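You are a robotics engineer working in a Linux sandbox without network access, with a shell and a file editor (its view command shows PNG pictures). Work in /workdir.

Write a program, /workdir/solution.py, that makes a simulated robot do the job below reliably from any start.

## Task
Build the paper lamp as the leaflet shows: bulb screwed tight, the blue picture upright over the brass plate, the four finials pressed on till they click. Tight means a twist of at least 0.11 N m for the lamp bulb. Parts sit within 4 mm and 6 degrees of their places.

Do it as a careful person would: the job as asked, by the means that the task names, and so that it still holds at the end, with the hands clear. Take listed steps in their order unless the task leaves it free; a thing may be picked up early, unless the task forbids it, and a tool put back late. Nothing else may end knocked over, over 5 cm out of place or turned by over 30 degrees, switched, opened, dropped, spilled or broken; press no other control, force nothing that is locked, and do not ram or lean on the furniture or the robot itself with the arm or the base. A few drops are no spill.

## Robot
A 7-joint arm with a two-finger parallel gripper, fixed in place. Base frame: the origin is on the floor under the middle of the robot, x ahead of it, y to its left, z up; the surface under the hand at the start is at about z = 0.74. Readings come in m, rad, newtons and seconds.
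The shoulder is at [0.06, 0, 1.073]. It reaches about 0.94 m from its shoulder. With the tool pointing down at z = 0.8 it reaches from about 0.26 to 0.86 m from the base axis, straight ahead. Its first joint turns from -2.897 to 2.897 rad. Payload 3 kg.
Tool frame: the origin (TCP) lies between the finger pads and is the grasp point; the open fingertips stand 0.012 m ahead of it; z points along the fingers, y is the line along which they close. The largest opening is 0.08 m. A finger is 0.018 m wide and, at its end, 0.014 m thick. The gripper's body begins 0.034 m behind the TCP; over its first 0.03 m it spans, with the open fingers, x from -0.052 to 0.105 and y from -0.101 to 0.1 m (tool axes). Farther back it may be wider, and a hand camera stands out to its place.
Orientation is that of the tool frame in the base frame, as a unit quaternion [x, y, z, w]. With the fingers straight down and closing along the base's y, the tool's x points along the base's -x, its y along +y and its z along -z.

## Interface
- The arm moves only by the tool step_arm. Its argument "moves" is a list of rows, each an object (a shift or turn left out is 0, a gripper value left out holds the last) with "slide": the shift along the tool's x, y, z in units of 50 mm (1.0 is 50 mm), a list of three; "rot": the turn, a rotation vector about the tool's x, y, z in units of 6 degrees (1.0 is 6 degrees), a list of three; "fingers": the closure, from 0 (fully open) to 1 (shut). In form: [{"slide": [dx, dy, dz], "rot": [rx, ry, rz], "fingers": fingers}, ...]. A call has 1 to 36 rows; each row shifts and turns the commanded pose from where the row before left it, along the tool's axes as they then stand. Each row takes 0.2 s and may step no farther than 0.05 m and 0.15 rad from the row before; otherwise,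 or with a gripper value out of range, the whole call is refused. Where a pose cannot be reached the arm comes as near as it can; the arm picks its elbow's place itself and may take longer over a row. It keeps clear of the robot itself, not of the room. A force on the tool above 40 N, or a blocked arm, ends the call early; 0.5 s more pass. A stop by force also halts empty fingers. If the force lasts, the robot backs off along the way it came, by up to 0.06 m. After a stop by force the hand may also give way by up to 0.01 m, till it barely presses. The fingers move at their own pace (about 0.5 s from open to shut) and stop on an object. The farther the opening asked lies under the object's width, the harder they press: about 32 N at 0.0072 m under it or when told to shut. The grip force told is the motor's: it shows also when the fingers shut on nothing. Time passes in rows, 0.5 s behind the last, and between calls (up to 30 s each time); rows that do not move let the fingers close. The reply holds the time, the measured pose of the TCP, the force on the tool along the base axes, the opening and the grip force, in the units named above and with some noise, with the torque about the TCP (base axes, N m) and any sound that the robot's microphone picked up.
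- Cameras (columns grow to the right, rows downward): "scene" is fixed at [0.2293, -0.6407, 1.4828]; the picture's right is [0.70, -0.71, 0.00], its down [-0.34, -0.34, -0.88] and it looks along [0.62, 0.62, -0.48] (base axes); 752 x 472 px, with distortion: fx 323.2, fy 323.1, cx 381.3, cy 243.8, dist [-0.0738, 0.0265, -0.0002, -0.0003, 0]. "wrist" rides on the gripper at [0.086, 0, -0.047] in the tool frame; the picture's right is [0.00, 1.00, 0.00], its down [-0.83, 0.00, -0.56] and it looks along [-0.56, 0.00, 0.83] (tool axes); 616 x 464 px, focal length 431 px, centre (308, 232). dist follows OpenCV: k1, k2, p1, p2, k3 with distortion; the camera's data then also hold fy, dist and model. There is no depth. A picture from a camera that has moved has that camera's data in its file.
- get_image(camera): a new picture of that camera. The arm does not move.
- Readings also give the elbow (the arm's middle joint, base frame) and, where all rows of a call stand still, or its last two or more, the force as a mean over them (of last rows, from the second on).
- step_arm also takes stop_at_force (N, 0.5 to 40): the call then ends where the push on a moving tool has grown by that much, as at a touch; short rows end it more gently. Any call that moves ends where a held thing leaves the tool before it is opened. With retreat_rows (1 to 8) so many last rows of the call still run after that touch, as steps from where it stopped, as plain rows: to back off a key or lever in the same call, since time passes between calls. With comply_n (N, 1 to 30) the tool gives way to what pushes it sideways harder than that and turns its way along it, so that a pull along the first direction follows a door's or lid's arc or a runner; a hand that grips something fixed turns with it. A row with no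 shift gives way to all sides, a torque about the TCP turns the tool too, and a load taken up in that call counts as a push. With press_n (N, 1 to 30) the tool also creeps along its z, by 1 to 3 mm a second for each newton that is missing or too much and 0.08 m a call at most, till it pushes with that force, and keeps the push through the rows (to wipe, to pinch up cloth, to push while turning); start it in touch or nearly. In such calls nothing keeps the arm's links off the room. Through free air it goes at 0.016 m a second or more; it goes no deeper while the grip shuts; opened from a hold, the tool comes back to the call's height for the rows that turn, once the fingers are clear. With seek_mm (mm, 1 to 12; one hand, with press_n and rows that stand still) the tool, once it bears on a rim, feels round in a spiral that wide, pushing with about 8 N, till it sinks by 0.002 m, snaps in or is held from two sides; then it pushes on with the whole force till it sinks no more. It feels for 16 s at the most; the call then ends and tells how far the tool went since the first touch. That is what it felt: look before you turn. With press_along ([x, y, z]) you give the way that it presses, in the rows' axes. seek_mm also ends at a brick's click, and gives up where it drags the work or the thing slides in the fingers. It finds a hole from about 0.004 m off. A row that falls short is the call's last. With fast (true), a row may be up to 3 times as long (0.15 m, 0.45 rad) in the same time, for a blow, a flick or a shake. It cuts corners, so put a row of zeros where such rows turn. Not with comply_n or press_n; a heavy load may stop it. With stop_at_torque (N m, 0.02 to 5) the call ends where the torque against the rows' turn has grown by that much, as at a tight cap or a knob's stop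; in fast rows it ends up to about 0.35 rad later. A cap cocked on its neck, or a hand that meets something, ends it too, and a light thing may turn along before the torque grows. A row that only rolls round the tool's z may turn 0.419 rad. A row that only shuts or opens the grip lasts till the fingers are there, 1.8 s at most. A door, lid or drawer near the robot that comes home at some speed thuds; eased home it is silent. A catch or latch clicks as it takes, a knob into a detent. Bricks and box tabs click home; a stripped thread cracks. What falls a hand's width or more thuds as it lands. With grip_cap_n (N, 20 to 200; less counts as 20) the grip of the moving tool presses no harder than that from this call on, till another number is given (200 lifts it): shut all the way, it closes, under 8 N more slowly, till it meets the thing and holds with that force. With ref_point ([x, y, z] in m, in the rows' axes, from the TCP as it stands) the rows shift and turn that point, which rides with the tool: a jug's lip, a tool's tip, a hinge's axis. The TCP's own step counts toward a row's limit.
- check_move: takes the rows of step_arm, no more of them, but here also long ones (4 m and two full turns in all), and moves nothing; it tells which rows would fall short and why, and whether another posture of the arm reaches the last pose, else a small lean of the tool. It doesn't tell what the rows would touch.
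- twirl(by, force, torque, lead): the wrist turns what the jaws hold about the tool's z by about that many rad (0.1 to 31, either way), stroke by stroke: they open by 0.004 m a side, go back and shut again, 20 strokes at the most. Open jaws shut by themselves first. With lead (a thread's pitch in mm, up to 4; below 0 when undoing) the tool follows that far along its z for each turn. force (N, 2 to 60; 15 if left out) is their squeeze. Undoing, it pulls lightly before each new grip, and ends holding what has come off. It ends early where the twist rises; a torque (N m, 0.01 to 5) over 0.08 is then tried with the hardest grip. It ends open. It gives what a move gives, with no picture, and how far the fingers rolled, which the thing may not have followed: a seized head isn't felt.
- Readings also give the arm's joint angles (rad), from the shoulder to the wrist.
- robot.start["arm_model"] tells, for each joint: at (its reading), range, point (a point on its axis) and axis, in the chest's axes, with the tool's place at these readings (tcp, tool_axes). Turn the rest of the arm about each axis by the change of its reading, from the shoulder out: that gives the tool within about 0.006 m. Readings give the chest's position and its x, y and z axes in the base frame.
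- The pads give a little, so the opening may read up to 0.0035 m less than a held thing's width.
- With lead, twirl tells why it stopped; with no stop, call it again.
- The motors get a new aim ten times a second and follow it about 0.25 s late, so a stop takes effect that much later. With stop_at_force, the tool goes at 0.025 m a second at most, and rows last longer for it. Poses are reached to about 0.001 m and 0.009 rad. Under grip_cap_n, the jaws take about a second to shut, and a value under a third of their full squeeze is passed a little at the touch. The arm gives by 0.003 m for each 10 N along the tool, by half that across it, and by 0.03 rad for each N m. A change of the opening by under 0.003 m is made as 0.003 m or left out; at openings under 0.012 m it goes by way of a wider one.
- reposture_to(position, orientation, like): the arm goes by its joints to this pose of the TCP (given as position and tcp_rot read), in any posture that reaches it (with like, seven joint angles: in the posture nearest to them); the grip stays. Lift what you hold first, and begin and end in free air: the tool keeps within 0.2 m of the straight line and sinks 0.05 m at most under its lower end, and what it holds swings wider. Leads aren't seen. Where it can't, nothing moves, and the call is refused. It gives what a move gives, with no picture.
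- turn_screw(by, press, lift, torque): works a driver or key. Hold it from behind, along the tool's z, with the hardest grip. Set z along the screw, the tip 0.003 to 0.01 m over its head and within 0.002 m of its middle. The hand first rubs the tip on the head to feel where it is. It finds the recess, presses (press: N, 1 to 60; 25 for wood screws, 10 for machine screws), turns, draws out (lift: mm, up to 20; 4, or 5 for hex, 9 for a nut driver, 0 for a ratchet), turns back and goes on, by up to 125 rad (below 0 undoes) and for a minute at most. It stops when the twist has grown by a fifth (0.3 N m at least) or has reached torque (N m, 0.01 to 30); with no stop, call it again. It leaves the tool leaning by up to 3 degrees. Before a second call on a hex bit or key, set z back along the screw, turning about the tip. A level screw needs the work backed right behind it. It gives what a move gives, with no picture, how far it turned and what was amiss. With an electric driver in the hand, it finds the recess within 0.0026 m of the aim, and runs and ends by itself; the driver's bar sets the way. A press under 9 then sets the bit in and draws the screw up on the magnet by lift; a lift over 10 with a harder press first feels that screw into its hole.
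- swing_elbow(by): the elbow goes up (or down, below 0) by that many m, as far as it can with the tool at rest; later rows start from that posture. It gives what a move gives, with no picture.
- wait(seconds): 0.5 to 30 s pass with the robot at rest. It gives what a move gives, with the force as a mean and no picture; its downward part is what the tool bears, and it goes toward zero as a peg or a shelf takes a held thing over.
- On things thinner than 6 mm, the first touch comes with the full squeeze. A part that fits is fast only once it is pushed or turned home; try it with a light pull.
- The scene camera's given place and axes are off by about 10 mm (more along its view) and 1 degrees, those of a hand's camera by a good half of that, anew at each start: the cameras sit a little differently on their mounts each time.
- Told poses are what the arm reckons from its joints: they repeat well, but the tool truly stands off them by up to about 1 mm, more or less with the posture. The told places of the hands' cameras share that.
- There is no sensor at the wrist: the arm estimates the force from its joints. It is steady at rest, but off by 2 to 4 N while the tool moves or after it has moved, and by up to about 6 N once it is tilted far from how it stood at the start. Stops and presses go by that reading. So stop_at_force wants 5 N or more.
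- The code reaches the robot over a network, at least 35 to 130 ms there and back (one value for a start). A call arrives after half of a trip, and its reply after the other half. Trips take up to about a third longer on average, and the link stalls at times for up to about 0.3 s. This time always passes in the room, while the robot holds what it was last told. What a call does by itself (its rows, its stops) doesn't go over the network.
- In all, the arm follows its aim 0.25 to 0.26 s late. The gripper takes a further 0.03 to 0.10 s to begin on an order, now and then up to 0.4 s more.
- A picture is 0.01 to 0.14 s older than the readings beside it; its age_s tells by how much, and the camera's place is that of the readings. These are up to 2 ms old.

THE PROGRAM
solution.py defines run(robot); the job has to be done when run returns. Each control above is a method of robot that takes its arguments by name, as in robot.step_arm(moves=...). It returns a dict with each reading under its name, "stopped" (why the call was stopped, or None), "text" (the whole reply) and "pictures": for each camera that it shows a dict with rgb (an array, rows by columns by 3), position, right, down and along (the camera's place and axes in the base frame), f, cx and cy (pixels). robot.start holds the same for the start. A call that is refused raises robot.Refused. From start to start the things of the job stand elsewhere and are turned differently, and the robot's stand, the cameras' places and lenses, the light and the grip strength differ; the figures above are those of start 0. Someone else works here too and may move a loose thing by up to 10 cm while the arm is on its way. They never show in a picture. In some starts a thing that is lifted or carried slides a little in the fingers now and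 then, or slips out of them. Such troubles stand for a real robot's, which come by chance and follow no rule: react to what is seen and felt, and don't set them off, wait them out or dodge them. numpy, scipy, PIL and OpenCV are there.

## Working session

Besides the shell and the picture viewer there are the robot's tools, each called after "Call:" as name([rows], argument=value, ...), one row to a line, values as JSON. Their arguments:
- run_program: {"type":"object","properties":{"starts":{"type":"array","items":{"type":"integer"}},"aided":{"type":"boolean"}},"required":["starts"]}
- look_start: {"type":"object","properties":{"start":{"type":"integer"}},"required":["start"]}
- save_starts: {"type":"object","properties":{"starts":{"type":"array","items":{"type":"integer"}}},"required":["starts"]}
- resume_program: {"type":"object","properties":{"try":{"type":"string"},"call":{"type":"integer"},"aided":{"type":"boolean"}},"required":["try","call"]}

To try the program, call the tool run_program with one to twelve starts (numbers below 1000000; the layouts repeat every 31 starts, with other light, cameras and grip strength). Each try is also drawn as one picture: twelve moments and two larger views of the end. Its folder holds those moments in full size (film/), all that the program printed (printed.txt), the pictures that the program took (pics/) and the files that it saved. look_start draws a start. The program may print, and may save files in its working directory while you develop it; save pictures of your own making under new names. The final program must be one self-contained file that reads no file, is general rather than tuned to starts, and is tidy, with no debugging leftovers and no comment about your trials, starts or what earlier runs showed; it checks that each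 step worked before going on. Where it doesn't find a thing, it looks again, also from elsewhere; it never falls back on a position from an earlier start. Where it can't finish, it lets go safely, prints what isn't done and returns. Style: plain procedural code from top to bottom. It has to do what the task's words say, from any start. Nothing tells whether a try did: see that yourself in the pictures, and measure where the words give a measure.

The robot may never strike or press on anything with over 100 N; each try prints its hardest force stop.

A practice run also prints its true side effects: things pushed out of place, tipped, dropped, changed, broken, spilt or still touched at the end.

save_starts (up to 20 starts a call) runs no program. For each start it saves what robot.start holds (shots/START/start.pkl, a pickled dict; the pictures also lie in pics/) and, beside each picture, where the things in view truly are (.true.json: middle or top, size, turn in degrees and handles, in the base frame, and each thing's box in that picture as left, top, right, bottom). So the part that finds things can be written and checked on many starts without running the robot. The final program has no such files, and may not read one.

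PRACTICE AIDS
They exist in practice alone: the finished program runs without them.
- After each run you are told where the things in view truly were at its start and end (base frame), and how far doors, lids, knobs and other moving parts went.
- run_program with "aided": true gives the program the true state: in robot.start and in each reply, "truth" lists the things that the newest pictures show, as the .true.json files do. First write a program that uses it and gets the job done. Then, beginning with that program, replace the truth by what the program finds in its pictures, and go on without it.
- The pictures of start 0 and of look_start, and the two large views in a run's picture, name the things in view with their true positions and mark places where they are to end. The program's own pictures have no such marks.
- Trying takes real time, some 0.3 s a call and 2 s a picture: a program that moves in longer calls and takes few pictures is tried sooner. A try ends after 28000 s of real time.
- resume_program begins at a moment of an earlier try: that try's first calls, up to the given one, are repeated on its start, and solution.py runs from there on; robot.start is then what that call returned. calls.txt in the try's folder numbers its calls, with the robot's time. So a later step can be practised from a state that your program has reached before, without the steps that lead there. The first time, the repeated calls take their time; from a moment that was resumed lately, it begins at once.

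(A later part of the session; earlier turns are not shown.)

```bash
cd /workdir; ls; ls src dev; wc -l src/*.py; ls runs | tail -5; ls runs/017_start49/pics
```

```text
dev
pics
runs
shots
solution.py
src
src_old
start0
dev:
__pycache__
aid.py
cal1.py
camstat.py
col.py
col2.py
dry.py
dryall.sh
ex1.py
ex2.py
ex3.py
ex4.py
ex5.py
ex6.py
ex7.py
ex8.py
h.py
kin.py
leaf.py
lib0.py
lib1.py
log.py
m_scene0.png
m_scene1.png
m_scene2.png
m_wrist0.png
m_wrist1.png
m_wrist2.png
meas.py
meas2.py
mk.py
mont.py
off.py
t1.py
t2.py
t3.py
t4.py
t5.py
t6.py
t7.py
t8.py
tab.py
v.png
v2.png
vis.py

src:
00_head.py
10_plan.py
20_move.py
30_see.py
40_stock.py
50_handle.py
60_job.py
  150 src/00_head.py
  132 src/10_plan.py
  116 src/20_move.py
  251 src/30_see.py
  173 src/40_stock.py
  207 src/50_handle.py
  236 src/60_job.py
 1265 total
015_start146
015_start149
015_start152
016_start155
017_start49
000_scene.json
000_scene.png
000_wrist.json
000_wrist.png
004_wrist.json
004_wrist.png
```

```bash
cd /workdir; cat src/00_head.py src/10_plan.py src/20_move.py
```

```text
"""Builds the paper lamp: bulb, four posts, three lattice panels, the picture, the top frame, four finials.

Every pose is a 4 x 4 matrix in the robot's base frame; lengths are in metres and angles in radians.
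"""
import cv2
import numpy as np
from scipy import ndimage
from scipy.spatial.transform import Rotation

X, Y, Z = np.eye(3)
DEG = np.pi / 180
QUARTER = np.pi / 2
TABLE = 0.74
FINIALS = [f"finial:{index}" for index in range(4)]

STATE = {}    # the robot, its last reply, the commanded pose and what the hand holds
ARM = {}      # the arm's joint axes and limits
CAMERA = {}   # the wrist camera's mount, the error of that mount and the colour cast
WORLD = {}    # name -> pose of everything on the table; a name is a kind, or "kind:number"
BUILT = {}    # name -> pose relative to the lamp's base, for the parts that are in place


class Trouble(Exception):
    """A step did not come off; it may be tried again after a new look."""


# ---------------------------------------------------------------- poses

def unit(v):
    return v / np.maximum(np.linalg.norm(v, axis=-1, keepdims=True), 1e-12)


def pose_of(rotation, place):
    pose = np.eye(4)
    pose[:3, :3], pose[:3, 3] = rotation, place
    return pose


def shift(v):
    return pose_of(np.eye(3), v)


def turn(v):
    return pose_of(Rotation.from_rotvec(v).as_matrix(), 0)


def upright(x, y, z, yaw):
    return shift((x, y, z)) @ turn(Z * yaw)


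def invert(pose):
    return pose_of(pose[:3, :3].T, -pose[:3, :3].T @ pose[:3, 3])


def apply(pose, points):
    return np.asarray(points) @ pose[:3, :3].T + pose[:3, 3]


def yaw_of(pose):
    return np.arctan2(pose[1, 0], pose[0, 0])


def heading(yaw):
    return np.array([np.cos(yaw), np.sin(yaw), 0])


def wrap(angle, period=2 * np.pi):
    return (angle + period / 2) % period - period / 2


def apart(a, b):
    return np.linalg.norm(a[:3, 3] - b[:3, 3])


def angle_between(a, b):
    return Rotation.from_matrix(a[:3, :3].T @ b[:3, :3]).magnitude()


def from_above(place, yaw, pitch=0.0):
    """Fingers down and the camera behind them as seen along yaw; pitch swings the fingers ahead."""
    return upright(*place, yaw) @ turn(Y * (np.pi - pitch))


def kind_of(name):
    return name.split(":")[0]


def names_of(kind):
    return [name for name in WORLD if kind_of(name) == kind]


# ---------------------------------------------------------------- the kit

def solid(colour, profile, sides=32, stretch=(1, 1), at=(0, 0)):
    """A body with a regular section round z, from its profile of (height, radius) in millimetres."""
    angles = (np.arange(sides + 1) + 0.5) * 2 * np.pi / sides
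    ring = np.stack([np.cos(angles), np.sin(angles)], 1) * stretch / np.cos(np.pi / sides)
    return colour, np.array([[(*(radius * point + at), height) for point in ring] for height, radius in profile]) / 1000


def cuboid(colour, half_x, half_y, low, high, at=(0, 0)):
    return solid(colour, [(low, 0), (low, 1), (high, 1), (high, 0)], 4, (half_x, half_y), at)


CORNERS = np.array([(-1, -1), (1, -1), (1, 1), (-1, 1)])
GLOBE = [(47 - 19 * np.cos(angle), 19 * np.sin(angle)) for angle in np.linspace(62, 180, 11) * DEG]

# The base, the racks and the block have their origin on top, a post where its shoulder rests, the others
# at their bottom. The brass plate and the face of a panel look along -y; a post's grooves open to +x and +y.
SOLIDS = {
    "base": [cuboid("dark", 80, 80, -30, 0), solid("white", [(0, 16.2), (21, 16.2), (21, 0)]),
             *(cuboid("black", 6.4, 6.4, -0.1, 0, 60 * corner) for corner in CORNERS)],
    "post": [cuboid("dark", 10, 10, 0, 160), solid("wood", [(160, 4), (178, 4), (183, 1.75), (183, 0)]),
             cuboid("wood", 6, 6, -16, 0)],
    "panel": [cuboid("wood", 54, 2.5, 0, 158)],
    "frame": [solid("dark", [(6, 46), (0, 46), (0, 75), (12, 75), (12, 46), (6, 46)], 4), cuboid("dark", 72, 7, 46, 58),
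              cuboid("dark", 6, 6, 12, 46, (58, 0)), cuboid("dark", 6, 6, 12, 46, (-58, 0))],
    "finial": [solid("brass", [(0, 0), (0, 9), (13.5, 9), (16.5, 6.3), (21.5, 8.7), (26, 7.7), (30.5, 3), (33.5, 0)])],
    "bulb": [solid("white", [(19, 9), *GLOBE]), solid("steel", [(0, 0), (0, 6), (2, 8.3), (19, 8.3)])],
    "post rack": [cuboid("wood", 22.5, 100, -24, 0)],
    "panel rack": [cuboid("wood", 67.5, 95, -28, 0)],
    "block": [cuboid("wood", 25, 25, -24, 0)],
    "leaflet": [cuboid("white", 211, 2, 0, 300)],
    "table": [cuboid("table", 2000, 2000, -200, 0)],
    "unseen": [cuboid("table", 500, 1000, 0, 265)],     # stands for all things until they have been seen
    "lamp": [cuboid("table", 75, 75, 0, 220)],          # stands for the finished lamp when planning ahead
    "scene camera": [cuboid("table", 50, 50, -50, 50)],
}
SHAPES = {kind: [((grid.max((0, 1)) + grid.min((0, 1))) / 2, np.ptp(grid, axis=(0, 1)) / 2) for _, grid in solids]
          for kind, solids in SOLIDS.items()}
SLOTS = (-0.075, -0.025, 0.025, 0.075)
CARRIES = {"base": BUILT, "post rack": {f"post:{index}": shift((0, y, 0)) for index, y in enumerate(SLOTS)},
           "panel rack": {f"panel:{index}": shift((0, y, -0.022)) for index, y in enumerate(SLOTS)}}

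# The hand without its fingers, as boxes (centre, half sizes): body, connector, camera and its stalk, flange.
HAND = [((0, 0, -0.052), (0.021, 0.102, 0.018)), ((0, 0, -0.118), (0.032, 0.104, 0.05)),
        ((-0.04, 0, -0.067), (0.013, 0.018, 0.023)), ((0.092, 0, -0.057), (0.019, 0.017, 0.02)),
        ((0.055, 0, -0.075), (0.03, 0.007, 0.02)), ((0, 0, -0.16), (0.046, 0.046, 0.06))]


def with_parts(name, pose):
    """The poses of a thing and of the parts that it carries, by name."""
    return {name: pose, **{part: pose @ seat for part, seat in CARRIES.get(name, {}).items()}}


def finger_shape(opening):
    return [box for side in (1, -1) for box in (((0, side * (opening / 2 + 0.007), 0), (0.009, 0.007, 0.012)),
                                                ((0, side * (opening / 2 + 0.012), -0.023), (0.0105, 0.012, 0.011)))]


# ---------------------------------------------------------------- reach and clearance

def load_arm(start):
    model, chest = start["arm_model"], pose_of(np.array(start["chest axes"]).T, start["chest position"])
    tool = Rotation.from_matrix(np.array(model["tool_axes"]).T).as_matrix()
    ARM.update(at=np.array(model["at"]), limits=np.array(model["range"]), points=apply(chest, model["point"]),
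               axes=unit(np.array(model["axis"]) @ chest[:3, :3].T), tool=chest @ pose_of(tool, model["tcp"]))


def forward(joints):
    """The tool poses, joint places and joint axes for rows of joint angles."""
    moved, points, axes = np.tile(np.eye(4), (len(joints), 1, 1)), [], []
    for axis, point, angle in zip(ARM["axes"], ARM["points"], (joints - ARM["at"]).T[..., None, None]):
        points.append(moved[:, :3, :3] @ point + moved[:, :3, 3])
        axes.append(moved[:, :3, :3] @ axis)
        cross = np.cross(np.eye(3), axis)
        moved[:, :3, :3] = moved[:, :3, :3] @ (np.eye(3) + np.sin(angle) * cross + (1 - np.cos(angle)) * (cross @ cross))
        moved[:, :3, 3] = points[-1] - moved[:, :3, :3] @ point
    return moved @ ARM["tool"], np.stack(points, 1), np.stack(axes, 1)


def inverse(poses, joints, rounds=12, relax=False):
    """Joint angles for tool poses, from the given ones on; relax also brings the elbow upright."""
    low, high = ARM["limits"].T
    for count in range(rounds):
        tool, points, axes = forward(joints)
        swing = Rotation.from_matrix(poses[:, :3, :3] @ tool[:, :3, :3].transpose(0, 2, 1)).as_rotvec()
        error = np.hstack([poses[:, :3, 3] - tool[:, :3, 3], 0.3 * swing])[..., None]
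        rate = np.concatenate([np.cross(axes, tool[:, None, :3, 3] - points), 0.3 * axes], 2)
        pull = (joints * [0, 0, -0.3, 0, -0.05, 0, 0] * (relax and count < rounds - 5))[..., None]
        step = pull + rate @ np.linalg.solve(rate.transpose(0, 2, 1) @ rate + 2e-4 * np.eye(6),
                                             error - rate.transpose(0, 2, 1) @ pull)
        joints = joints + step[..., 0] * np.minimum(1, 0.5 / (np.abs(step).max(1) + 1e-9))
        joints[:, :6] = np.clip(joints[:, :6], low[:6], high[:6])
    return joints, np.linalg.norm(error[..., 0], axis=1)


def postures(paths):
    """For paths of tool poses (count, length, 4, 4): the best joint angles along each, and their cost."""
    low, high = ARM["limits"].T
    twists = (0, 1.5, -1.5)
    poses = np.concatenate([paths] * len(twists))
    joints = np.tile([0, 0.3, 0, 2.0, 0, 0.8, 0], (len(poses), 1))
    joints[:, 0] = np.arctan2(poses[:, 0, 1, 3], poses[:, 0, 0, 3])
    joints[:, 4] = np.repeat(twists, len(paths))
    off = forward(joints)[0][:, :3, :3].transpose(0, 2, 1) @ poses[:, 0, :3, :3]
    joints[:, 6] = np.arctan2(off[:, 1, 0] - off[:, 0, 1], off[:, 0, 0] + off[:, 1, 1])
    joints, worst = inverse(poses[:, 0], joints, 26, relax=True)
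    middle = (low[6] + high[6]) / 2
    joints[:, 6] = middle + wrap(joints[:, 6] - middle)
    along = [joints]
    for index in range(1, paths.shape[1]):
        joints, error = inverse(poses[:, index], joints, 9)
        along.append(joints)
        worst = np.maximum(worst, error)
    along = np.stack(along, 1)
    room = np.minimum(along - low, high - along).min((1, 2))
    room = np.minimum(room, along[..., 3].min(1) - 0.62)      # the elbow is straight at about 0.47
    cost = 0.1 * np.abs(along[:, 0, [2, 4]]).sum(1) + 0.3 * np.ptp(along, axis=1).max(1) + 2 * np.maximum(0.45 - room, 0)
    cost = np.where((worst < 0.001) & (room > 0.1), cost, np.inf).reshape(len(twists), -1)
    best, each = cost.argmin(0), np.arange(len(paths))
    return along[best * len(paths) + each], cost[best, each]


def boxes_of(shape, poses):
    """The poses (..., boxes, 4, 4) and half sizes of a shape's boxes."""
    return poses[..., None, :, :] @ np.array([shift(centre) for centre, _ in shape]), np.array([half for _, half in shape])


def world_boxes(skip=()):
    parts = [boxes_of(SHAPES[kind_of(name)], pose) for name, pose in WORLD.items() if name not in skip]
    return np.concatenate([part[0] for part in parts]), np.concatenate([part[1] for part in parts])


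def gaps(poses, halves, skip):
    """For boxes (count, boxes, 4, 4): how far each stays from the things on the table (5 cm at most)."""
    fixed, sizes = world_boxes(skip)
    centres = np.einsum("oji,nboj->nboi", fixed[:, :3, :3], poses[:, :, None, :3, 3] - fixed[:, :3, 3])
    rough = np.linalg.norm(np.maximum(np.abs(centres) - sizes, 0), axis=-1) - np.linalg.norm(halves, axis=1)[:, None]
    index, box, other = np.nonzero(rough < 0.05)
    own = (fixed[other, :3, :3].transpose(0, 2, 1) @ poses[index, box, :3, :3]).transpose(0, 2, 1)
    crossed = unit(np.cross(own[:, :, None], np.eye(3)).reshape(-1, 9, 3) + 1e-7 * X)
    axes = np.concatenate([np.broadcast_to(np.eye(3), own.shape), own, crossed], 1)
    spaces = (np.abs(axes @ centres[index, box, other, :, None]) - np.abs(axes) @ sizes[other, :, None]
              - np.abs(axes @ own.transpose(0, 2, 1)) @ halves[box, :, None])
    result = np.full(poses.shape[:2], 0.05)
    np.minimum.at(result, (index, box), spaces.max((1, 2)))
    return result


def hand_gap(tools, opening, skip=(), load=None):
    """The clearance of the hand, and of a load (name, pose in the hand). Fingers may come closer than the rest."""
    gap = gaps(*boxes_of(finger_shape(opening) + HAND, tools), skip)
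    gap = np.minimum(5 * gap[:, :4].min(1), gap[:, 4:].min(1))
    if load:
        gap = np.minimum(gap, gaps(*boxes_of(SHAPES[kind_of(load[0])], tools @ load[1]), skip).min(1))
    return gap


def arm_gap(joints, skip=()):
    """The clearance of the forearm and the wrist."""
    tool, points, axes = forward(joints)
    flange = tool[:, :3, 3] - 0.207 * tool[:, :3, 2]
    links = np.tile(np.eye(4), (len(joints), 2, 1, 1))
    for link, (start, end, side) in enumerate([(points[:, 3], points[:, 4], axes[:, 3]), (points[:, 4], flange, axes[:, 5])]):
        along = unit(end - start)
        across = unit(np.cross(along, side))
        links[:, link, :3] = np.stack([np.cross(across, along), across, along, (start + end) / 2], 2)
    return gaps(links, np.array([(0.085, 0.065, 0.22), (0.06, 0.055, 0.095)]), skip).min(1)


def rate_paths(paths, opening, skip=(), load=None):
    """The joint angles and a cost for each path of tool poses; the cost is infinite if it is blocked or out of reach."""
    paths = np.array(paths)
    gap = hand_gap(paths.reshape(-1, 4, 4), opening, skip, load).reshape(paths.shape[:2]).min(1)
    joints, cost = np.zeros(paths.shape[:2] + (7,)), np.full(len(paths), np.inf)
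    free = np.flatnonzero(gap > 0.003)
    if len(free):
        joints[free], cost[free] = postures(paths[free])
        gap[free] = np.minimum(gap[free], arm_gap(joints[free].reshape(-1, 7), skip).reshape(len(free), -1).min(1))
    return joints, np.where(gap > 0.003, cost + 60 * np.maximum(0.015 - gap, 0), np.inf)


def best_path(paths, penalties, opening, skip=(), load=None):
    """The index of the best of several paths, and the joint angles along it."""
    joints, cost = rate_paths(paths, opening, skip, load)
    best = int(np.argmin(cost + penalties))
    if np.isinf(cost[best]):
        raise Trouble("no free way for the hand")
    return best, joints[best]


# ---------------------------------------------------------------- moving

def call(control, **arguments):
    """Calls one of the robot's controls, and sees that the load is still in the hand."""
    try:
        STATE["reply"] = getattr(STATE["robot"], control)(**arguments)
    except STATE["robot"].Refused as refusal:
        raise Trouble(f"the robot refused a move ({refusal})")
    if STATE["load"] and opening() < 0.5 * STATE["width"]:
        name, STATE["load"], STATE["aim"] = STATE["load"][0], None, measured()
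        raise Trouble(f"the {kind_of(name)} slipped out of the fingers")
    return STATE["reply"]


def measured():
    return pose_of(Rotation.from_quat(STATE["reply"]["tcp_rot"]).as_matrix(), STATE["reply"]["position"])


def opening():
    return STATE["reply"]["grip_width"]


def slide(goal, step=0.025, **options):
    """Moves the tool in a straight line, step metres to a row. Tells whether it got there unstopped."""
    start = STATE["aim"]
    way = goal[:3, 3] - start[:3, 3]
    swing = Rotation.from_matrix(start[:3, :3].T @ goal[:3, :3]).as_rotvec()
    count = int(max(np.linalg.norm(way) / step, np.linalg.norm(swing) / min(4 * step, 0.12))) + 1
    rows = [{"slide": (way / count / 0.05 @ (start @ turn(swing * row / count))[:3, :3]).tolist(),
             "rot": (swing / count / (6 * DEG)).tolist()} for row in range(count)]
    for first in range(0, count, 36):
        stopped = call("step_arm", moves=rows[first:first + 36], **options)["stopped"]
        if stopped:
            break
    arrived = not stopped and np.linalg.norm(measured()[:3, 3] - goal[:3, 3]) < 0.004
    STATE["aim"] = goal if arrived else measured()
    return arrived


def nudge(way, step=0.025, **options):
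    return slide(shift(way) @ STATE["aim"], step, **options)


def fingers(width, **options):
    call("step_arm", moves=[{"fingers": float(np.clip(1 - width / 0.08, 0, 1))}], **options)
    return opening()


def sweep(start, end):
    return np.linspace(start, end, int(np.abs(end - start).max() / 0.04) + 3)


def sweep_gap(start, end):
    joints = sweep(start, end)
    return np.minimum(hand_gap(forward(joints)[0], opening(), load=STATE["load"]), arm_gap(joints))


def raised(joints, height):
    """A posture with the tool raised to a height, and drawn in towards the robot if need be; None if that is blocked."""
    pose = forward(joints[None])[0][0]
    if pose[2, 3] > height - 0.02:
        return joints
    ways = [Z * (height - pose[2, 3]) - pull * unit(pose[:3, 3] * (1, 1, 0)) for pull in np.arange(0, 0.2, 0.03)]
    results, errors = inverse(np.array([shift(way) @ pose for way in ways]), np.tile(joints, (len(ways), 1)), 15)
    room = np.minimum(results - ARM["limits"][:, 0], ARM["limits"][:, 1] - results).min(1)
    for index in np.flatnonzero((errors < 0.002) & (results[:, 3] > 0.75) & (room > 0.06))[:1]:
        line = np.array([shift(ways[index] * part) @ pose for part in np.linspace(0, 1, 15)])
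        gap = hand_gap(line, opening(), load=STATE["load"])
        return results[index] if gap.min() > min(gap[0], 0.01) - 0.002 else None


def route(start, end):
    """The postures over start and end, as low as may be, between which the arm can swing freely."""
    over, best, best_gap = [start, end], None, 0.006
    for height in (0, 0.86, 0.92, 0.98, 1.04, 1.1, 1.16, 1.22):
        for index, joints in enumerate((start, end)):
            higher = raised(joints, height)
            over[index] = over[index] if higher is None else higher
        gap = sweep_gap(*over).min()
        if gap > best_gap:
            best, best_gap = list(over), gap
        if gap > 0.022:
            break
    if best is None:
        raise Trouble("no free route")
    return best


def swing_to(start, end, pose=None):
    """Goes by the joints, in halves where the tool would stray far from the straight line."""
    tools = forward(sweep(start, end))[0]
    places = tools[:, :3, 3]
    stray = np.linalg.norm(places - np.linspace(places[0], places[-1], len(places)), axis=1).max()
    if stray > 0.12 or places[:, 2].min() < min(places[0, 2], places[-1, 2]) - 0.03:
        swing_to(start, (start + end) / 2)
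        return swing_to((start + end) / 2, end, pose)
    pose = tools[-1] if pose is None else pose
    stopped = call("reposture_to", position=pose[:3, 3].tolist(), like=end.tolist(),
                   orientation=Rotation.from_matrix(pose[:3, :3]).as_quat().tolist())["stopped"]
    STATE["aim"] = measured() if stopped else pose
    if stopped and np.linalg.norm(measured()[:3, 3] - pose[:3, 3]) > 0.01:
        raise Trouble(f"the arm was stopped on its way ({stopped})")


def travel(pose, joints=None):
    """Brings the tool through free air to a pose."""
    if joints is None:
        joints = best_path([[pose]], 0, opening(), load=STATE["load"])[1][0]
    start = np.array(STATE["reply"]["joint angles"])
    leave, arrive = route(start, joints)
    rise, fall = np.diff(forward(np.array([start, leave, joints, arrive]))[0][:, :3, 3], axis=0)[::2]
    if rise.any():
        nudge(rise, 0.04)
    swing_to(np.array(STATE["reply"]["joint angles"]), arrive, shift(fall) @ pose)
    if fall.any() and not slide(pose, 0.03) and STATE["reply"]["stopped"]:
        raise Trouble("the hand met something on its way down")
```

```bash
cd /workdir; cat src/30_see.py src/40_stock.py
```

```text
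# ---------------------------------------------------------------- pictures

# What each material looks like beside the table: (brightness, warmth, likeness to mahogany).
PALETTE = {"black": (0, 0, 1), "dark": (0.25, 0, 1), "steel": (0.5, -0.2, 0), "brass": (0.6, 1, 0), "wood": (1, 1, 0),
           "table": (1, 0, 0), "white": (1.6, -0.3, 0)}


def ramp(values, low, high):
    return np.clip((values - low) / (high - low), 0, 1)


def look():
    """A new picture of the wrist camera, with its colours taken relative to the table's."""
    call("wait", seconds=0.7)
    picture = STATE["robot"].get_image(camera="wrist")["pictures"]["wrist"]
    rgb = cv2.GaussianBlur(picture["rgb"].astype(np.float32), (0, 0), 0.8)
    rgb /= CAMERA.setdefault("cast", unit(np.median(rgb[:340].reshape(-1, 3), 0)))
    red, green, blue = (rgb / np.percentile(rgb.mean(2), 65)).transpose(2, 0, 1)
    total = red + green + blue + 0.15
    dark = ramp((red - 1.6 * green + 0.6 * blue) / total, 0.02, 0.045)
    return {"told": camera_pose(picture), "focal": picture["f"], "centre": np.array([picture["cx"], picture["cy"]]) - 0.5,
            "tool": camera_pose(picture) @ invert(CAMERA["mount"]), "opening": opening(), "load": STATE["load"],
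            "tones": np.dstack([total / 3, 1.5 * (red - blue), np.maximum(dark, ramp(total, 0.65, 0.45))]), "dark": dark,
            "wood": ramp((green - blue) / total, 0.02, 0.05) * ramp(red - blue, 0.1, 0.2) * (1 - dark),
            "brass": ramp((green - blue) / total, 0.06, 0.15) * ramp(red - blue, 0.1, 0.25),
            "white": ramp((blue - red) / total, 0, 0.06) * ramp(total, 1.5, 3), "blue": ramp((blue - red) / total, 0.04, 0.12)}


def camera_pose(picture):
    axes = np.array([picture["right"], picture["down"], picture["along"]]).T
    return pose_of(Rotation.from_matrix(axes).as_matrix(), picture["position"])


def eye_of(view):
    return view["told"] @ CAMERA["error"]


def project(view, points):
    local = apply(invert(eye_of(view)), points)
    return view["centre"] + view["focal"] * local[..., :2] / np.maximum(local[..., 2:], 1e-3)


def sample(image, pixels):
    pixels = np.clip(pixels, -9, 9999).astype(np.float32)
    return cv2.remap(image, pixels[..., 0], pixels[..., 1], cv2.INTER_LINEAR, borderMode=cv2.BORDER_REPLICATE)


def in_picture(view, pixels, margin=4):
    return ((pixels > margin) & (pixels < np.array(view["dark"].shape[::-1]) - margin)).all(-1)


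def scenery(view, things):
    """The boxes of the known things, the load and the fingers, with some things put elsewhere or (None) left out.

    Returns their poses, half sizes and colours, and for each the name of its thing and its number there.
    """
    load = {view["load"][0]: view["tool"] @ view["load"][1]} if view["load"] else {}
    things = {name: pose for name, pose in {**WORLD, **load, **things}.items() if pose is not None and kind_of(name) in CREASES}
    parts = [boxes_of(SHAPES[kind_of(name)], pose) for name, pose in things.items()]
    parts.append(boxes_of(finger_shape(view["opening"]), view["tool"]))
    owners = [(name, index) for name in things for index in range(len(SOLIDS[kind_of(name)]))]
    colours = [PALETTE[SOLIDS[kind_of(name)][index][0]] for name, index in owners] + [PALETTE["black"]] * 4
    return np.concatenate([part[0] for part in parts]), np.concatenate([part[1] for part in parts]), np.array(colours), owners


def first_hit(view, boxes, points, own=None):
    """Follows the rays to points: how far beyond each it meets a box other than its own, and that box's colour."""
    poses, halves, colours, _ = boxes
    eye = eye_of(view)[:3, 3]
    starts = np.einsum("bji,bj->bi", poses[:, :3, :3], eye - poses[:, :3, 3])
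    ways = (unit(points - eye) @ poses[:, :3, :3]).transpose(1, 0, 2) + 1e-12
    enter = ((-np.sign(ways) * halves - starts) / ways).max(2)
    leave = ((np.sign(ways) * halves - starts) / ways).min(2)
    depth = np.where((enter < leave) & (leave > 0), enter, np.inf)
    if own is not None:
        depth[np.arange(len(points)), own] = np.inf
    beyond = depth.min(1) - np.linalg.norm(points - eye, axis=1)
    return beyond, np.where(np.isinf(beyond)[:, None], PALETTE["table"], colours[depth.argmin(1)])


def face_values(view, image, name, face, across, up):
    """An image's values on a grid over a thing's face (which looks along -y), masked where the view misses it."""
    xs, zs = np.meshgrid(across, up)
    points = apply(face, np.dstack([xs, 0 * xs, zs]))
    pixels = project(view, points)
    seen = first_hit(view, scenery(view, {name: None}), points.reshape(-1, 3))[0].reshape(xs.shape) > 0
    seen &= in_picture(view, pixels) & (unit(points - eye_of(view)[:3, 3]) @ face[:3, 1] > 0.2)
    return np.ma.array(sample(image, pixels), mask=~seen)


# ---------------------------------------------------------------- fitting a thing's outline

def creases(solids):
    """Points along the convex edges: place, stretch of edge, the normals of the two faces, and the solid's number."""
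    rows = []
    for index, (_, grid) in enumerate(solids):
        faces = unit(np.cross(grid[:-1, 1:] - grid[1:, :-1], grid[1:, 1:] - grid[:-1, :-1]))
        for edges in ((grid[1:-1, :-1], grid[1:-1, 1:], faces[1:], faces[:-1]),
                      (grid[:-1, :-1], grid[1:, :-1], np.roll(faces, 1, 1), faces)):
            for start, end, left, right in zip(*(array.reshape(-1, 3) for array in edges)):
                if np.cross(left, right) @ (end - start) > 1e-7:
                    count = int(np.linalg.norm(end - start) / 0.004) + 1
                    stretch = (end - start) / count
                    rows += [(*(start + stretch * (k + 0.5)), *stretch, *left, *right, index) for k in range(count)]
    return np.split(np.array(rows), [3, 6, 9, 12], 1)


CREASES = {kind: creases(solids) for kind, solids in SOLIDS.items() if solids[0][0] != "table"}


def outline(view, things):
    """The outline of some things where it should show: points, outward normals in the picture, contrasts, pixel lengths."""
    boxes, eye, rows = scenery(view, things), eye_of(view), []
    for name, pose in things.items():
        points, stretches, left, right, solids = CREASES[kind_of(name)]
        rays = points - apply(invert(pose), eye[:3, 3])
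        rim = ((left * rays).sum(1) > 0) != ((right * rays).sum(1) > 0)
        outward = unit(np.cross(stretches[rim], rays[rim]))
        outward *= np.sign((outward * (left + right)[rim]).sum(1))[:, None]
        rows.append(np.c_[apply(pose, points[rim]), stretches[rim] @ pose[:3, :3].T, outward @ pose[:3, :3].T,
                          solids[rim] + boxes[3].index((name, 0))])
    rows = np.vstack(rows)
    points, stretches, outward, own = np.split(rows[in_picture(view, project(view, rows[:, :3]))], [3, 6, 9], 1)
    own = own[:, 0].astype(int)
    beyond, behind = first_hit(view, boxes, points + 0.0015 * outward, own)
    contrasts = boxes[2][own] - behind
    shows = (beyond > -0.0015) & (np.linalg.norm(contrasts, axis=1) > 0.1)
    lengths = np.linalg.norm(project(view, points + stretches) - project(view, points), axis=1)
    return points[shows], unit(outward[shows] @ eye[:3, :2]), contrasts[shows], lengths[shows]


def find_edges(view, pixels, normals, contrasts, reach):
    """How far along its normal each pixel's edge lies, and how sure that edge is (0 to 1)."""
    steps = np.arange(-round(reach) - 1.5, round(reach) + 1.6, 0.5)
    line, aside = pixels[:, None] + steps[:, None] * normals[:, None], normals[:, None, ::-1] * (1.2, -1.2)
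    tones = sum(sample(view["tones"], line + side * aside) for side in (-1, 0, 1)) / 3
    # The likeness to mahogany tells wood from shadow when far off; brightness places the edge more exactly.
    profile = (tones * unit(contrasts * (1, 1, 3 if reach > 3 else 0.1))[:, None]).sum(2)
    drop, steps, each = profile[:, :-4] - profile[:, 4:], steps[2:-2], np.arange(len(pixels))
    best = 1 + (drop * np.exp(-0.5 * (steps / reach) ** 2))[:, 1:-1].argmax(1)
    for _ in range(3):
        before, peak, after = drop[each, best - 1], drop[each, best], drop[each, best + 1]
        offsets = steps[best] + 0.25 * np.clip((before - after) / np.minimum(before - 2 * peak + after, -1e-9), -2, 2)
        best = np.clip(best + np.argmax([before, peak, after], 0) - 1, 1, len(steps) - 2)
    return offsets, ramp(peak / (tones[each, best, 0] + 0.15), 0.03, 0.12) * (peak >= np.maximum(before, after))


def edge_rows(view, things, spread, pivot):
    """A row for each outline point: its pixel rates for shifts and turns of the things (6) and of the camera (6),
    then the offset to its edge, the sureness, the length and the reach."""
    points, normals, contrasts, lengths = outline(view, things)
    if not len(points):
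        return np.zeros((0, 16))
    eye = eye_of(view)
    local = apply(invert(eye), points)
    reach = np.clip(spread * view["focal"] / np.median(local[:, 2]), 2.5, 40)
    offsets, sure = find_edges(view, project(view, points), normals, contrasts, reach)
    seen = np.c_[normals, -(normals * local[:, :2]).sum(1) / local[:, 2]] * view["focal"] / local[:, 2:]
    pull = seen @ eye[:3, :3].T @ pivot[:3, :3]
    return np.c_[pull, np.cross(apply(invert(pivot), points), pull), -seen, -np.cross(local, seen),
                 offsets, sure, lengths, np.full(len(points), reach)]


def fit(views, name, pose, freedom, spread, pivot=None, mount_freedom=(0,) * 6):
    """Draws a thing's outline onto the edges in the views, from up to spread metres off.

    freedom gives the likely shifts and turns in the pivot's axes (the thing's own, if left out), and
    mount_freedom those of the camera on its mount. Returns the pose, the share of the outline that
    was found, and the found length in pixels.
    """
    pivot = pose if pivot is None else pivot
    start, error, change = pose, CAMERA["error"], np.zeros(12)
    stiffness = np.diag(np.maximum(np.r_[freedom, mount_freedom], 1e-7) ** -2.0)
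    for count in range(int(np.log2(spread / 0.001) * 1.5) + 2):
        things = with_parts(name, pose)
        rows = np.vstack([edge_rows(view, things, spread * 0.63 ** count, pivot @ shift(change[:3])) for view in views])
        rates, (offsets, sure, lengths, reach), step = rows[:, :12], rows[:, 12:].T, np.zeros(12)
        for scale in np.geomspace(1, 0.25, 5):
            weights = sure * np.minimum(lengths, 6) / 6 / (1 + ((offsets - rates @ step) / (scale * reach)) ** 2) ** 2
            step = np.linalg.solve(rates.T @ (rates * weights[:, None]) + stiffness,
                                   rates.T @ (weights * offsets) - stiffness @ change)
        change += step
        pose = pivot @ shift(change[:3]) @ turn(change[3:6]) @ invert(pivot) @ start
        CAMERA["error"] = error @ shift(change[6:9]) @ turn(change[9:])
    found = lengths @ (sure * ramp(np.abs(offsets - rates @ step), 2, 1))
    return pose, found / max(lengths.sum(), 1), found


# ---------------------------------------------------------------- searching the table

# How each thing rests on the table: the colour and the half sizes of its plan, the height of that plan,
# its pose over the middle of the plan, and the number of turns that look alike in the plan but not in outline.
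RESTS = {
    "base": ("dark", (0.08, 0.08), 0.033, shift(Z * 0.033), [0]),
    "frame": ("dark", (0.075, 0.075), 0.012, np.eye(4), [0, 90]),
    "post rack": ("wood", (0.0225, 0.1), 0.024, shift(Z * 0.024), [0]),
    "panel rack": ("wood", (0.0675, 0.095), 0.028, shift(Z * 0.028), [0]),
    "block": ("wood", (0.025, 0.025), 0.024, shift(Z * 0.024), [0]),
    "leaflet": ("white", (0.215, 0.02), 0, shift(-Y * 0.02) @ turn(-X * 27 * DEG), [0]),
    "finial": ("brass", (0.015, 0.008), 0.009, shift((-0.015, 0, 0.009)) @ turn(Y * QUARTER), [0, 180]),
    "bulb": ("white", (0.016, 0.016), 0.019, shift(Z * 0.019) @ turn(Y * 75 * DEG) @ shift(-Z * 0.047), range(0, 360, 30)),
}
ON_TABLE = (0.01, 0.01, 0.0005, 0, 0, 0.3)


def open_ground(view, name):
    """The mask of the pixels that no known thing but the named one covers."""
    mask = np.ones(view["dark"].shape, np.float32)
    poses, halves, _, _ = scenery(view, dict.fromkeys(with_parts(name, np.eye(4))))
    for pose, half in zip(poses, halves):
        corners = apply(pose, np.array([(*corner, side) for corner in CORNERS for side in (-1, 1)]) * (half + 0.002))
        if apply(invert(eye_of(view)), corners)[:, 2].min() > 0.01:
            cv2.fillConvexPoly(mask, cv2.convexHull(project(view, corners).round().astype(np.int32)), 0)
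    return mask


def likely_places(views, name, count):
    """Matches a thing's plan with the table as seen from above; returns the best places, each as a level pose."""
    colour, half, height = RESTS[kind_of(name)][:3]
    cell = 0.002 if max(half) < 0.03 else 0.004
    xs, ys = np.meshgrid(np.arange(0.25, 1.15, cell), np.arange(-0.7, 0.9, cell), indexing="ij")
    grid, values, seen = np.dstack([xs, ys, 0 * xs + TABLE + height]), 0, 1e-6
    for view in views:
        pixels = project(view, grid)
        weight = sample(open_ground(view, name), pixels) * in_picture(view, pixels, 0)
        values, seen = values + weight * sample(view[colour], pixels), seen + weight
    plan, size = (values / seen).astype(np.float32), int(np.hypot(*half) / cell) + 7
    offsets = np.dstack(np.mgrid[-size:size + 1, -size:size + 1]) * cell
    period = 2 * np.pi if name == "leaflet" else QUARTER if half[0] == half[1] else np.pi
    yaws, scores = np.arange(0, period, min(0.4, 1.5 * cell / max(half))), []
    for yaw in yaws:
        local = offsets @ turn(Z * yaw)[:2, :2]
        outside = (np.abs(local) - half).max(2)
        if name == "frame":
            outside = np.maximum(outside, 0.046 - np.abs(local).max(2))
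        inner, outer = outside < 0, (outside > cell) & (outside < 5 * cell)
        if name == "leaflet":
            outer &= local[..., 1] < half[1]
        scores.append(cv2.filter2D(plan, -1, inner / inner.sum() - outer / outer.sum()))
    best = np.max(scores, 0)
    peaks = np.argwhere((best == ndimage.maximum_filter(best, 11)) & (best > 0.15))
    peaks = sorted(map(tuple, peaks), key=lambda peak: -best[peak])[:count]
    return [upright(xs[peak], ys[peak], TABLE, yaws[np.argmax([score[peak] for score in scores])]) for peak in peaks]


def fit_resting(views, name, place):
    """Fits a thing that rests at about this place, in each of the turns that its plan leaves open."""
    _, half, _, rest, turns = RESTS[kind_of(name)]
    spread = 0.005 + 0.08 * max(half)
    return max((fit(views, name, place @ turn(Z * angle * DEG) @ rest, ON_TABLE, spread, shift(place[:3, 3]))
                for angle in turns), key=lambda result: result[2])
# ---------------------------------------------------------------- looking round

def aimed(eye, target, yaw):
    """The tool pose that has the camera at eye and looking at target, with the top of the picture towards yaw."""
    along = unit(np.subtract(target, eye))
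    right = unit(np.cross(along, heading(yaw)))
    return pose_of(np.c_[right, np.cross(along, right), along], eye) @ invert(CAMERA["mount"])


def look_from(tools, penalties=0):
    """Takes a picture from the best of some tool poses; the list is empty if the arm can take none of them."""
    try:
        index, joints = best_path([[tool] for tool in tools], penalties, opening(), load=STATE["load"])
    except Trouble:
        return []
    travel(tools[index], joints[0])
    return [look()]


def look_at(target, side, slope, distance):
    """Looks down at a point from about the given side (a yaw) and slope; upright hands are preferred."""
    choices = [(side + swing * DEG, slope + rise * DEG, roll * DEG)
               for swing in (0, -30, 30) for rise in (0, 12) for roll in (0, 45, -45, 80, -80, 135, -135, 180)]
    tools = [aimed(target + distance * (np.cos(up) * heading(yaw) + np.sin(up) * Z), target, yaw + roll)
             for yaw, up, roll in choices]
    return look_from(tools, np.array([abs(yaw - side) + 2 * (up - slope) + 0.6 * abs(roll) for yaw, up, roll in choices]))


def survey(attempt):
    """Pictures of the whole table from high above, from other viewpoints at each attempt."""
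    fingers(0.08)
    views = []
    for radius, bearing in ((0.58, 12), (0.6, -22), (0.8, -14), (0.8, 9), (0.8, 31), (0.62, 42)):
        yaw = (bearing + wrap(8 * attempt, 22)) * DEG
        views += look_from([aimed(radius * heading(yaw) + (1.3 - drop) * Z, 1.06 * radius * heading(yaw) + TABLE * Z, yaw + roll)
                            for drop in (0, 0.08) for roll in (0, -0.5, 0.5)], np.array([0, 0.3, 0.3, 1, 1.3, 1.3]))
    return views


def search(name, views):
    """Looks for a thing on the table in the views and enters it in the world. Tells whether it was found."""
    best = 30
    for place in likely_places(views, name, 10):
        pose, share, length = fit_resting(views, name, place)
        if share > 0.5 and share * length > best:
            best, found = share * length, pose
            if share > 0.8:
                break
    if best > 30:
        WORLD.update(with_parts(name, found))
    return best > 30


def follow(name, views, spread=0.006):
    """Corrects the place of a thing that rests about where it was. Tells whether it is there."""
    pose, share, length = fit(views, name, WORLD[name], ON_TABLE, spread, shift(WORLD[name][:3, 3]))
    if share > 0.5 and length > 40:
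        WORLD.update(with_parts(name, pose))
    return share > 0.5 and length > 40


def calibrate(views):
    """Finds the base and, by seeing it from all round, the error of the camera's mount. Returns the new views."""
    places = likely_places(views, "base", 1)
    if not places:
        raise Trouble("the base is not to be seen")
    base = places[0] @ RESTS["base"][3]
    sides = [(yaw_of(base) + side * QUARTER, 56 * DEG) for side in range(4)] + [(np.arctan2(base[1, 3], base[0, 3]), 88 * DEG)]
    near = [view for side, slope in sides for view in look_at(base[:3, 3], side, slope, 0.38)]
    for spread, used in ((0.025, near), (0.008, near + views)):
        base = fit(used, "base", base, (0.02, 0.02, 0.0001, 0, 0, 0.1), spread, None, (0.006,) * 3 + (0.012,) * 3)[0]
    if len(near) < 4 or min(fit([view], "base", base, (0.001,) * 3 + (0,) * 3, 0.001)[1] for view in near) < 0.45:
        CAMERA["error"] = np.eye(4)
        raise Trouble("the views of the base do not agree")
    WORLD["base"] = base
    return near


def colour_share(views, colour, name, face, across, up):
    """How much of a patch on a face has a colour; nan if the views do not show it."""
    values = np.ma.concatenate([face_values(view, view[colour], name, face, across, up) for view in views])
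    return values.mean() if values.count() > 0.4 * len(across) * len(up) else np.nan


def stripes(views, name, face):
    """How strongly a post's face is striped lengthwise; nan if the views do not show it."""
    strengths = []
    for view in views:
        rows = np.ma.compress_rows(face_values(view, view["tones"][..., 0].copy(), name, face,
                                               np.linspace(-0.006, 0.006, 13), np.linspace(0.04, 0.15, 50)))
        if len(rows) > 15:
            strengths.append(np.ptp(rows.mean(0)) / rows.mean())
    return np.mean(strengths) if strengths else np.nan


def turn_to_match(name, signs, pattern):
    """Turns a square thing by quarters so that the signs seen on its sides (-1 to 1) match a pattern."""
    scores = np.array([np.roll(pattern, count) @ np.nan_to_num(np.clip(signs, -1, 1)) for count in range(4)])
    WORLD[name] = WORLD[name] @ turn(Z * scores.argmax() * QUARTER)
    return np.diff(np.sort(scores))[-1] > 1.5


def faces_of(name, half):
    return [WORLD[name] @ turn(Z * side * QUARTER) @ shift(-Y * half) for side in range(4)]


def find_plate(views):
    shares = np.array([colour_share(views, "wood", "base", face, np.linspace(-0.025, 0.025, 20), np.linspace(-0.02, -0.01, 5))
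                       for face in faces_of("base", 0.08)])
    if not turn_to_match("base", (shares - 0.45) / 0.25, (1, -1, -1, -1)):
        raise Trouble("the brass plate is not to be seen")


def find_grooves():
    views, rack = [], WORLD["post rack"]
    for side, distance in ((45, 0.3), (-45, 0.3), (35, 0.24), (-35, 0.24), (135, 0.3), (-135, 0.3)):
        near = yaw_of(rack) + np.pi * (rack[:3, 0] @ rack[:3, 3] > 0)
        views += look_at(apply(rack, Z * 0.09), near + side * DEG, 45 * DEG, distance)
        if len(views) > 1 and all([turn_to_match(name, [(stripes(views, name, face) - 0.45) / 0.15 for face in faces_of(name, 0.01)],
                                                 (-1, 1, 1, -1)) for name in names_of("post")]):
            return
    raise Trouble("the grooves of the posts are not to be made out")


def find_picture():
    """Turns the panels' faces to the robot, as they stand in their rack, and finds the blue one."""
    rack, views, names = WORLD["panel rack"], [], names_of("panel")
    WORLD.update(with_parts("panel rack", rack @ turn(Z * np.pi * (rack[:3, 1] @ rack[:3, 3] < 0))))
    for side, slope in ((-90, 50), (-60, 65), (90, 60)):
        views += look_at(apply(rack, Z * 0.09), yaw_of(WORLD["panel rack"]) + side * DEG, slope * DEG, 0.34)
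        shares = np.nan_to_num([np.fmax(*(colour_share(views, "blue", name, face, np.linspace(-0.04, 0.04, 12), np.linspace(0.1, 0.14, 8))
                                          for face in faces_of(name, 0)[::2])) for name in names]) if views else np.zeros(4)
        if np.diff(np.sort(shares))[-1] > 0.3:
            STATE["picture"] = names[shares.argmax()]
            return
    raise Trouble("the blue picture is not to be seen")


def ground_covered():
    """The outline round all that stands on the table, inside which there surely is table."""
    corners = [apply(WORLD[name], np.c_[CORNERS * SHAPES[name][0][1][:2], np.zeros(4)])[:, :2]
               for name in ("leaflet", "frame", "panel rack", "post rack", "block", "base")]
    return cv2.convexHull(np.vstack(corners).astype(np.float32))


def take_stock(attempt):
    """Calibrates the camera and finds everything on the table."""
    for name in [name for name in WORLD if kind_of(name) in CREASES]:
        del WORLD[name]
    WORLD["unseen"] = shift((0.83, 0, TABLE))
    views = survey(attempt)
    views += calibrate(views)
    find_plate(views)
    for name in ("leaflet", "frame", "panel rack", "post rack", "block", "bulb", *FINIALS):
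        if not search(name, views):
            raise Trouble(f"the {kind_of(name)} is not to be seen")
    del WORLD["unseen"]
    STATE["ground"] = ground_covered()
    find_grooves()
    find_picture()


def look_again(attempt):
    """Finds the loose things anew, after one of them was not where it should be."""
    views = survey(attempt)
    lost = [name for name in ("base", "frame", "bulb", *FINIALS)
            if name not in BUILT and not (name in WORLD and follow(name, views))]
    before = {name: WORLD.pop(name) for name in lost if name in WORLD}
    for name in lost:
        search(name, views)
    if "base" in lost:
        base = WORLD.get("base", before["base"])
        WORLD.update(with_parts("base", base @ turn(Z * QUARTER * round((yaw_of(before["base"]) - yaw_of(base)) / QUARTER))))
```

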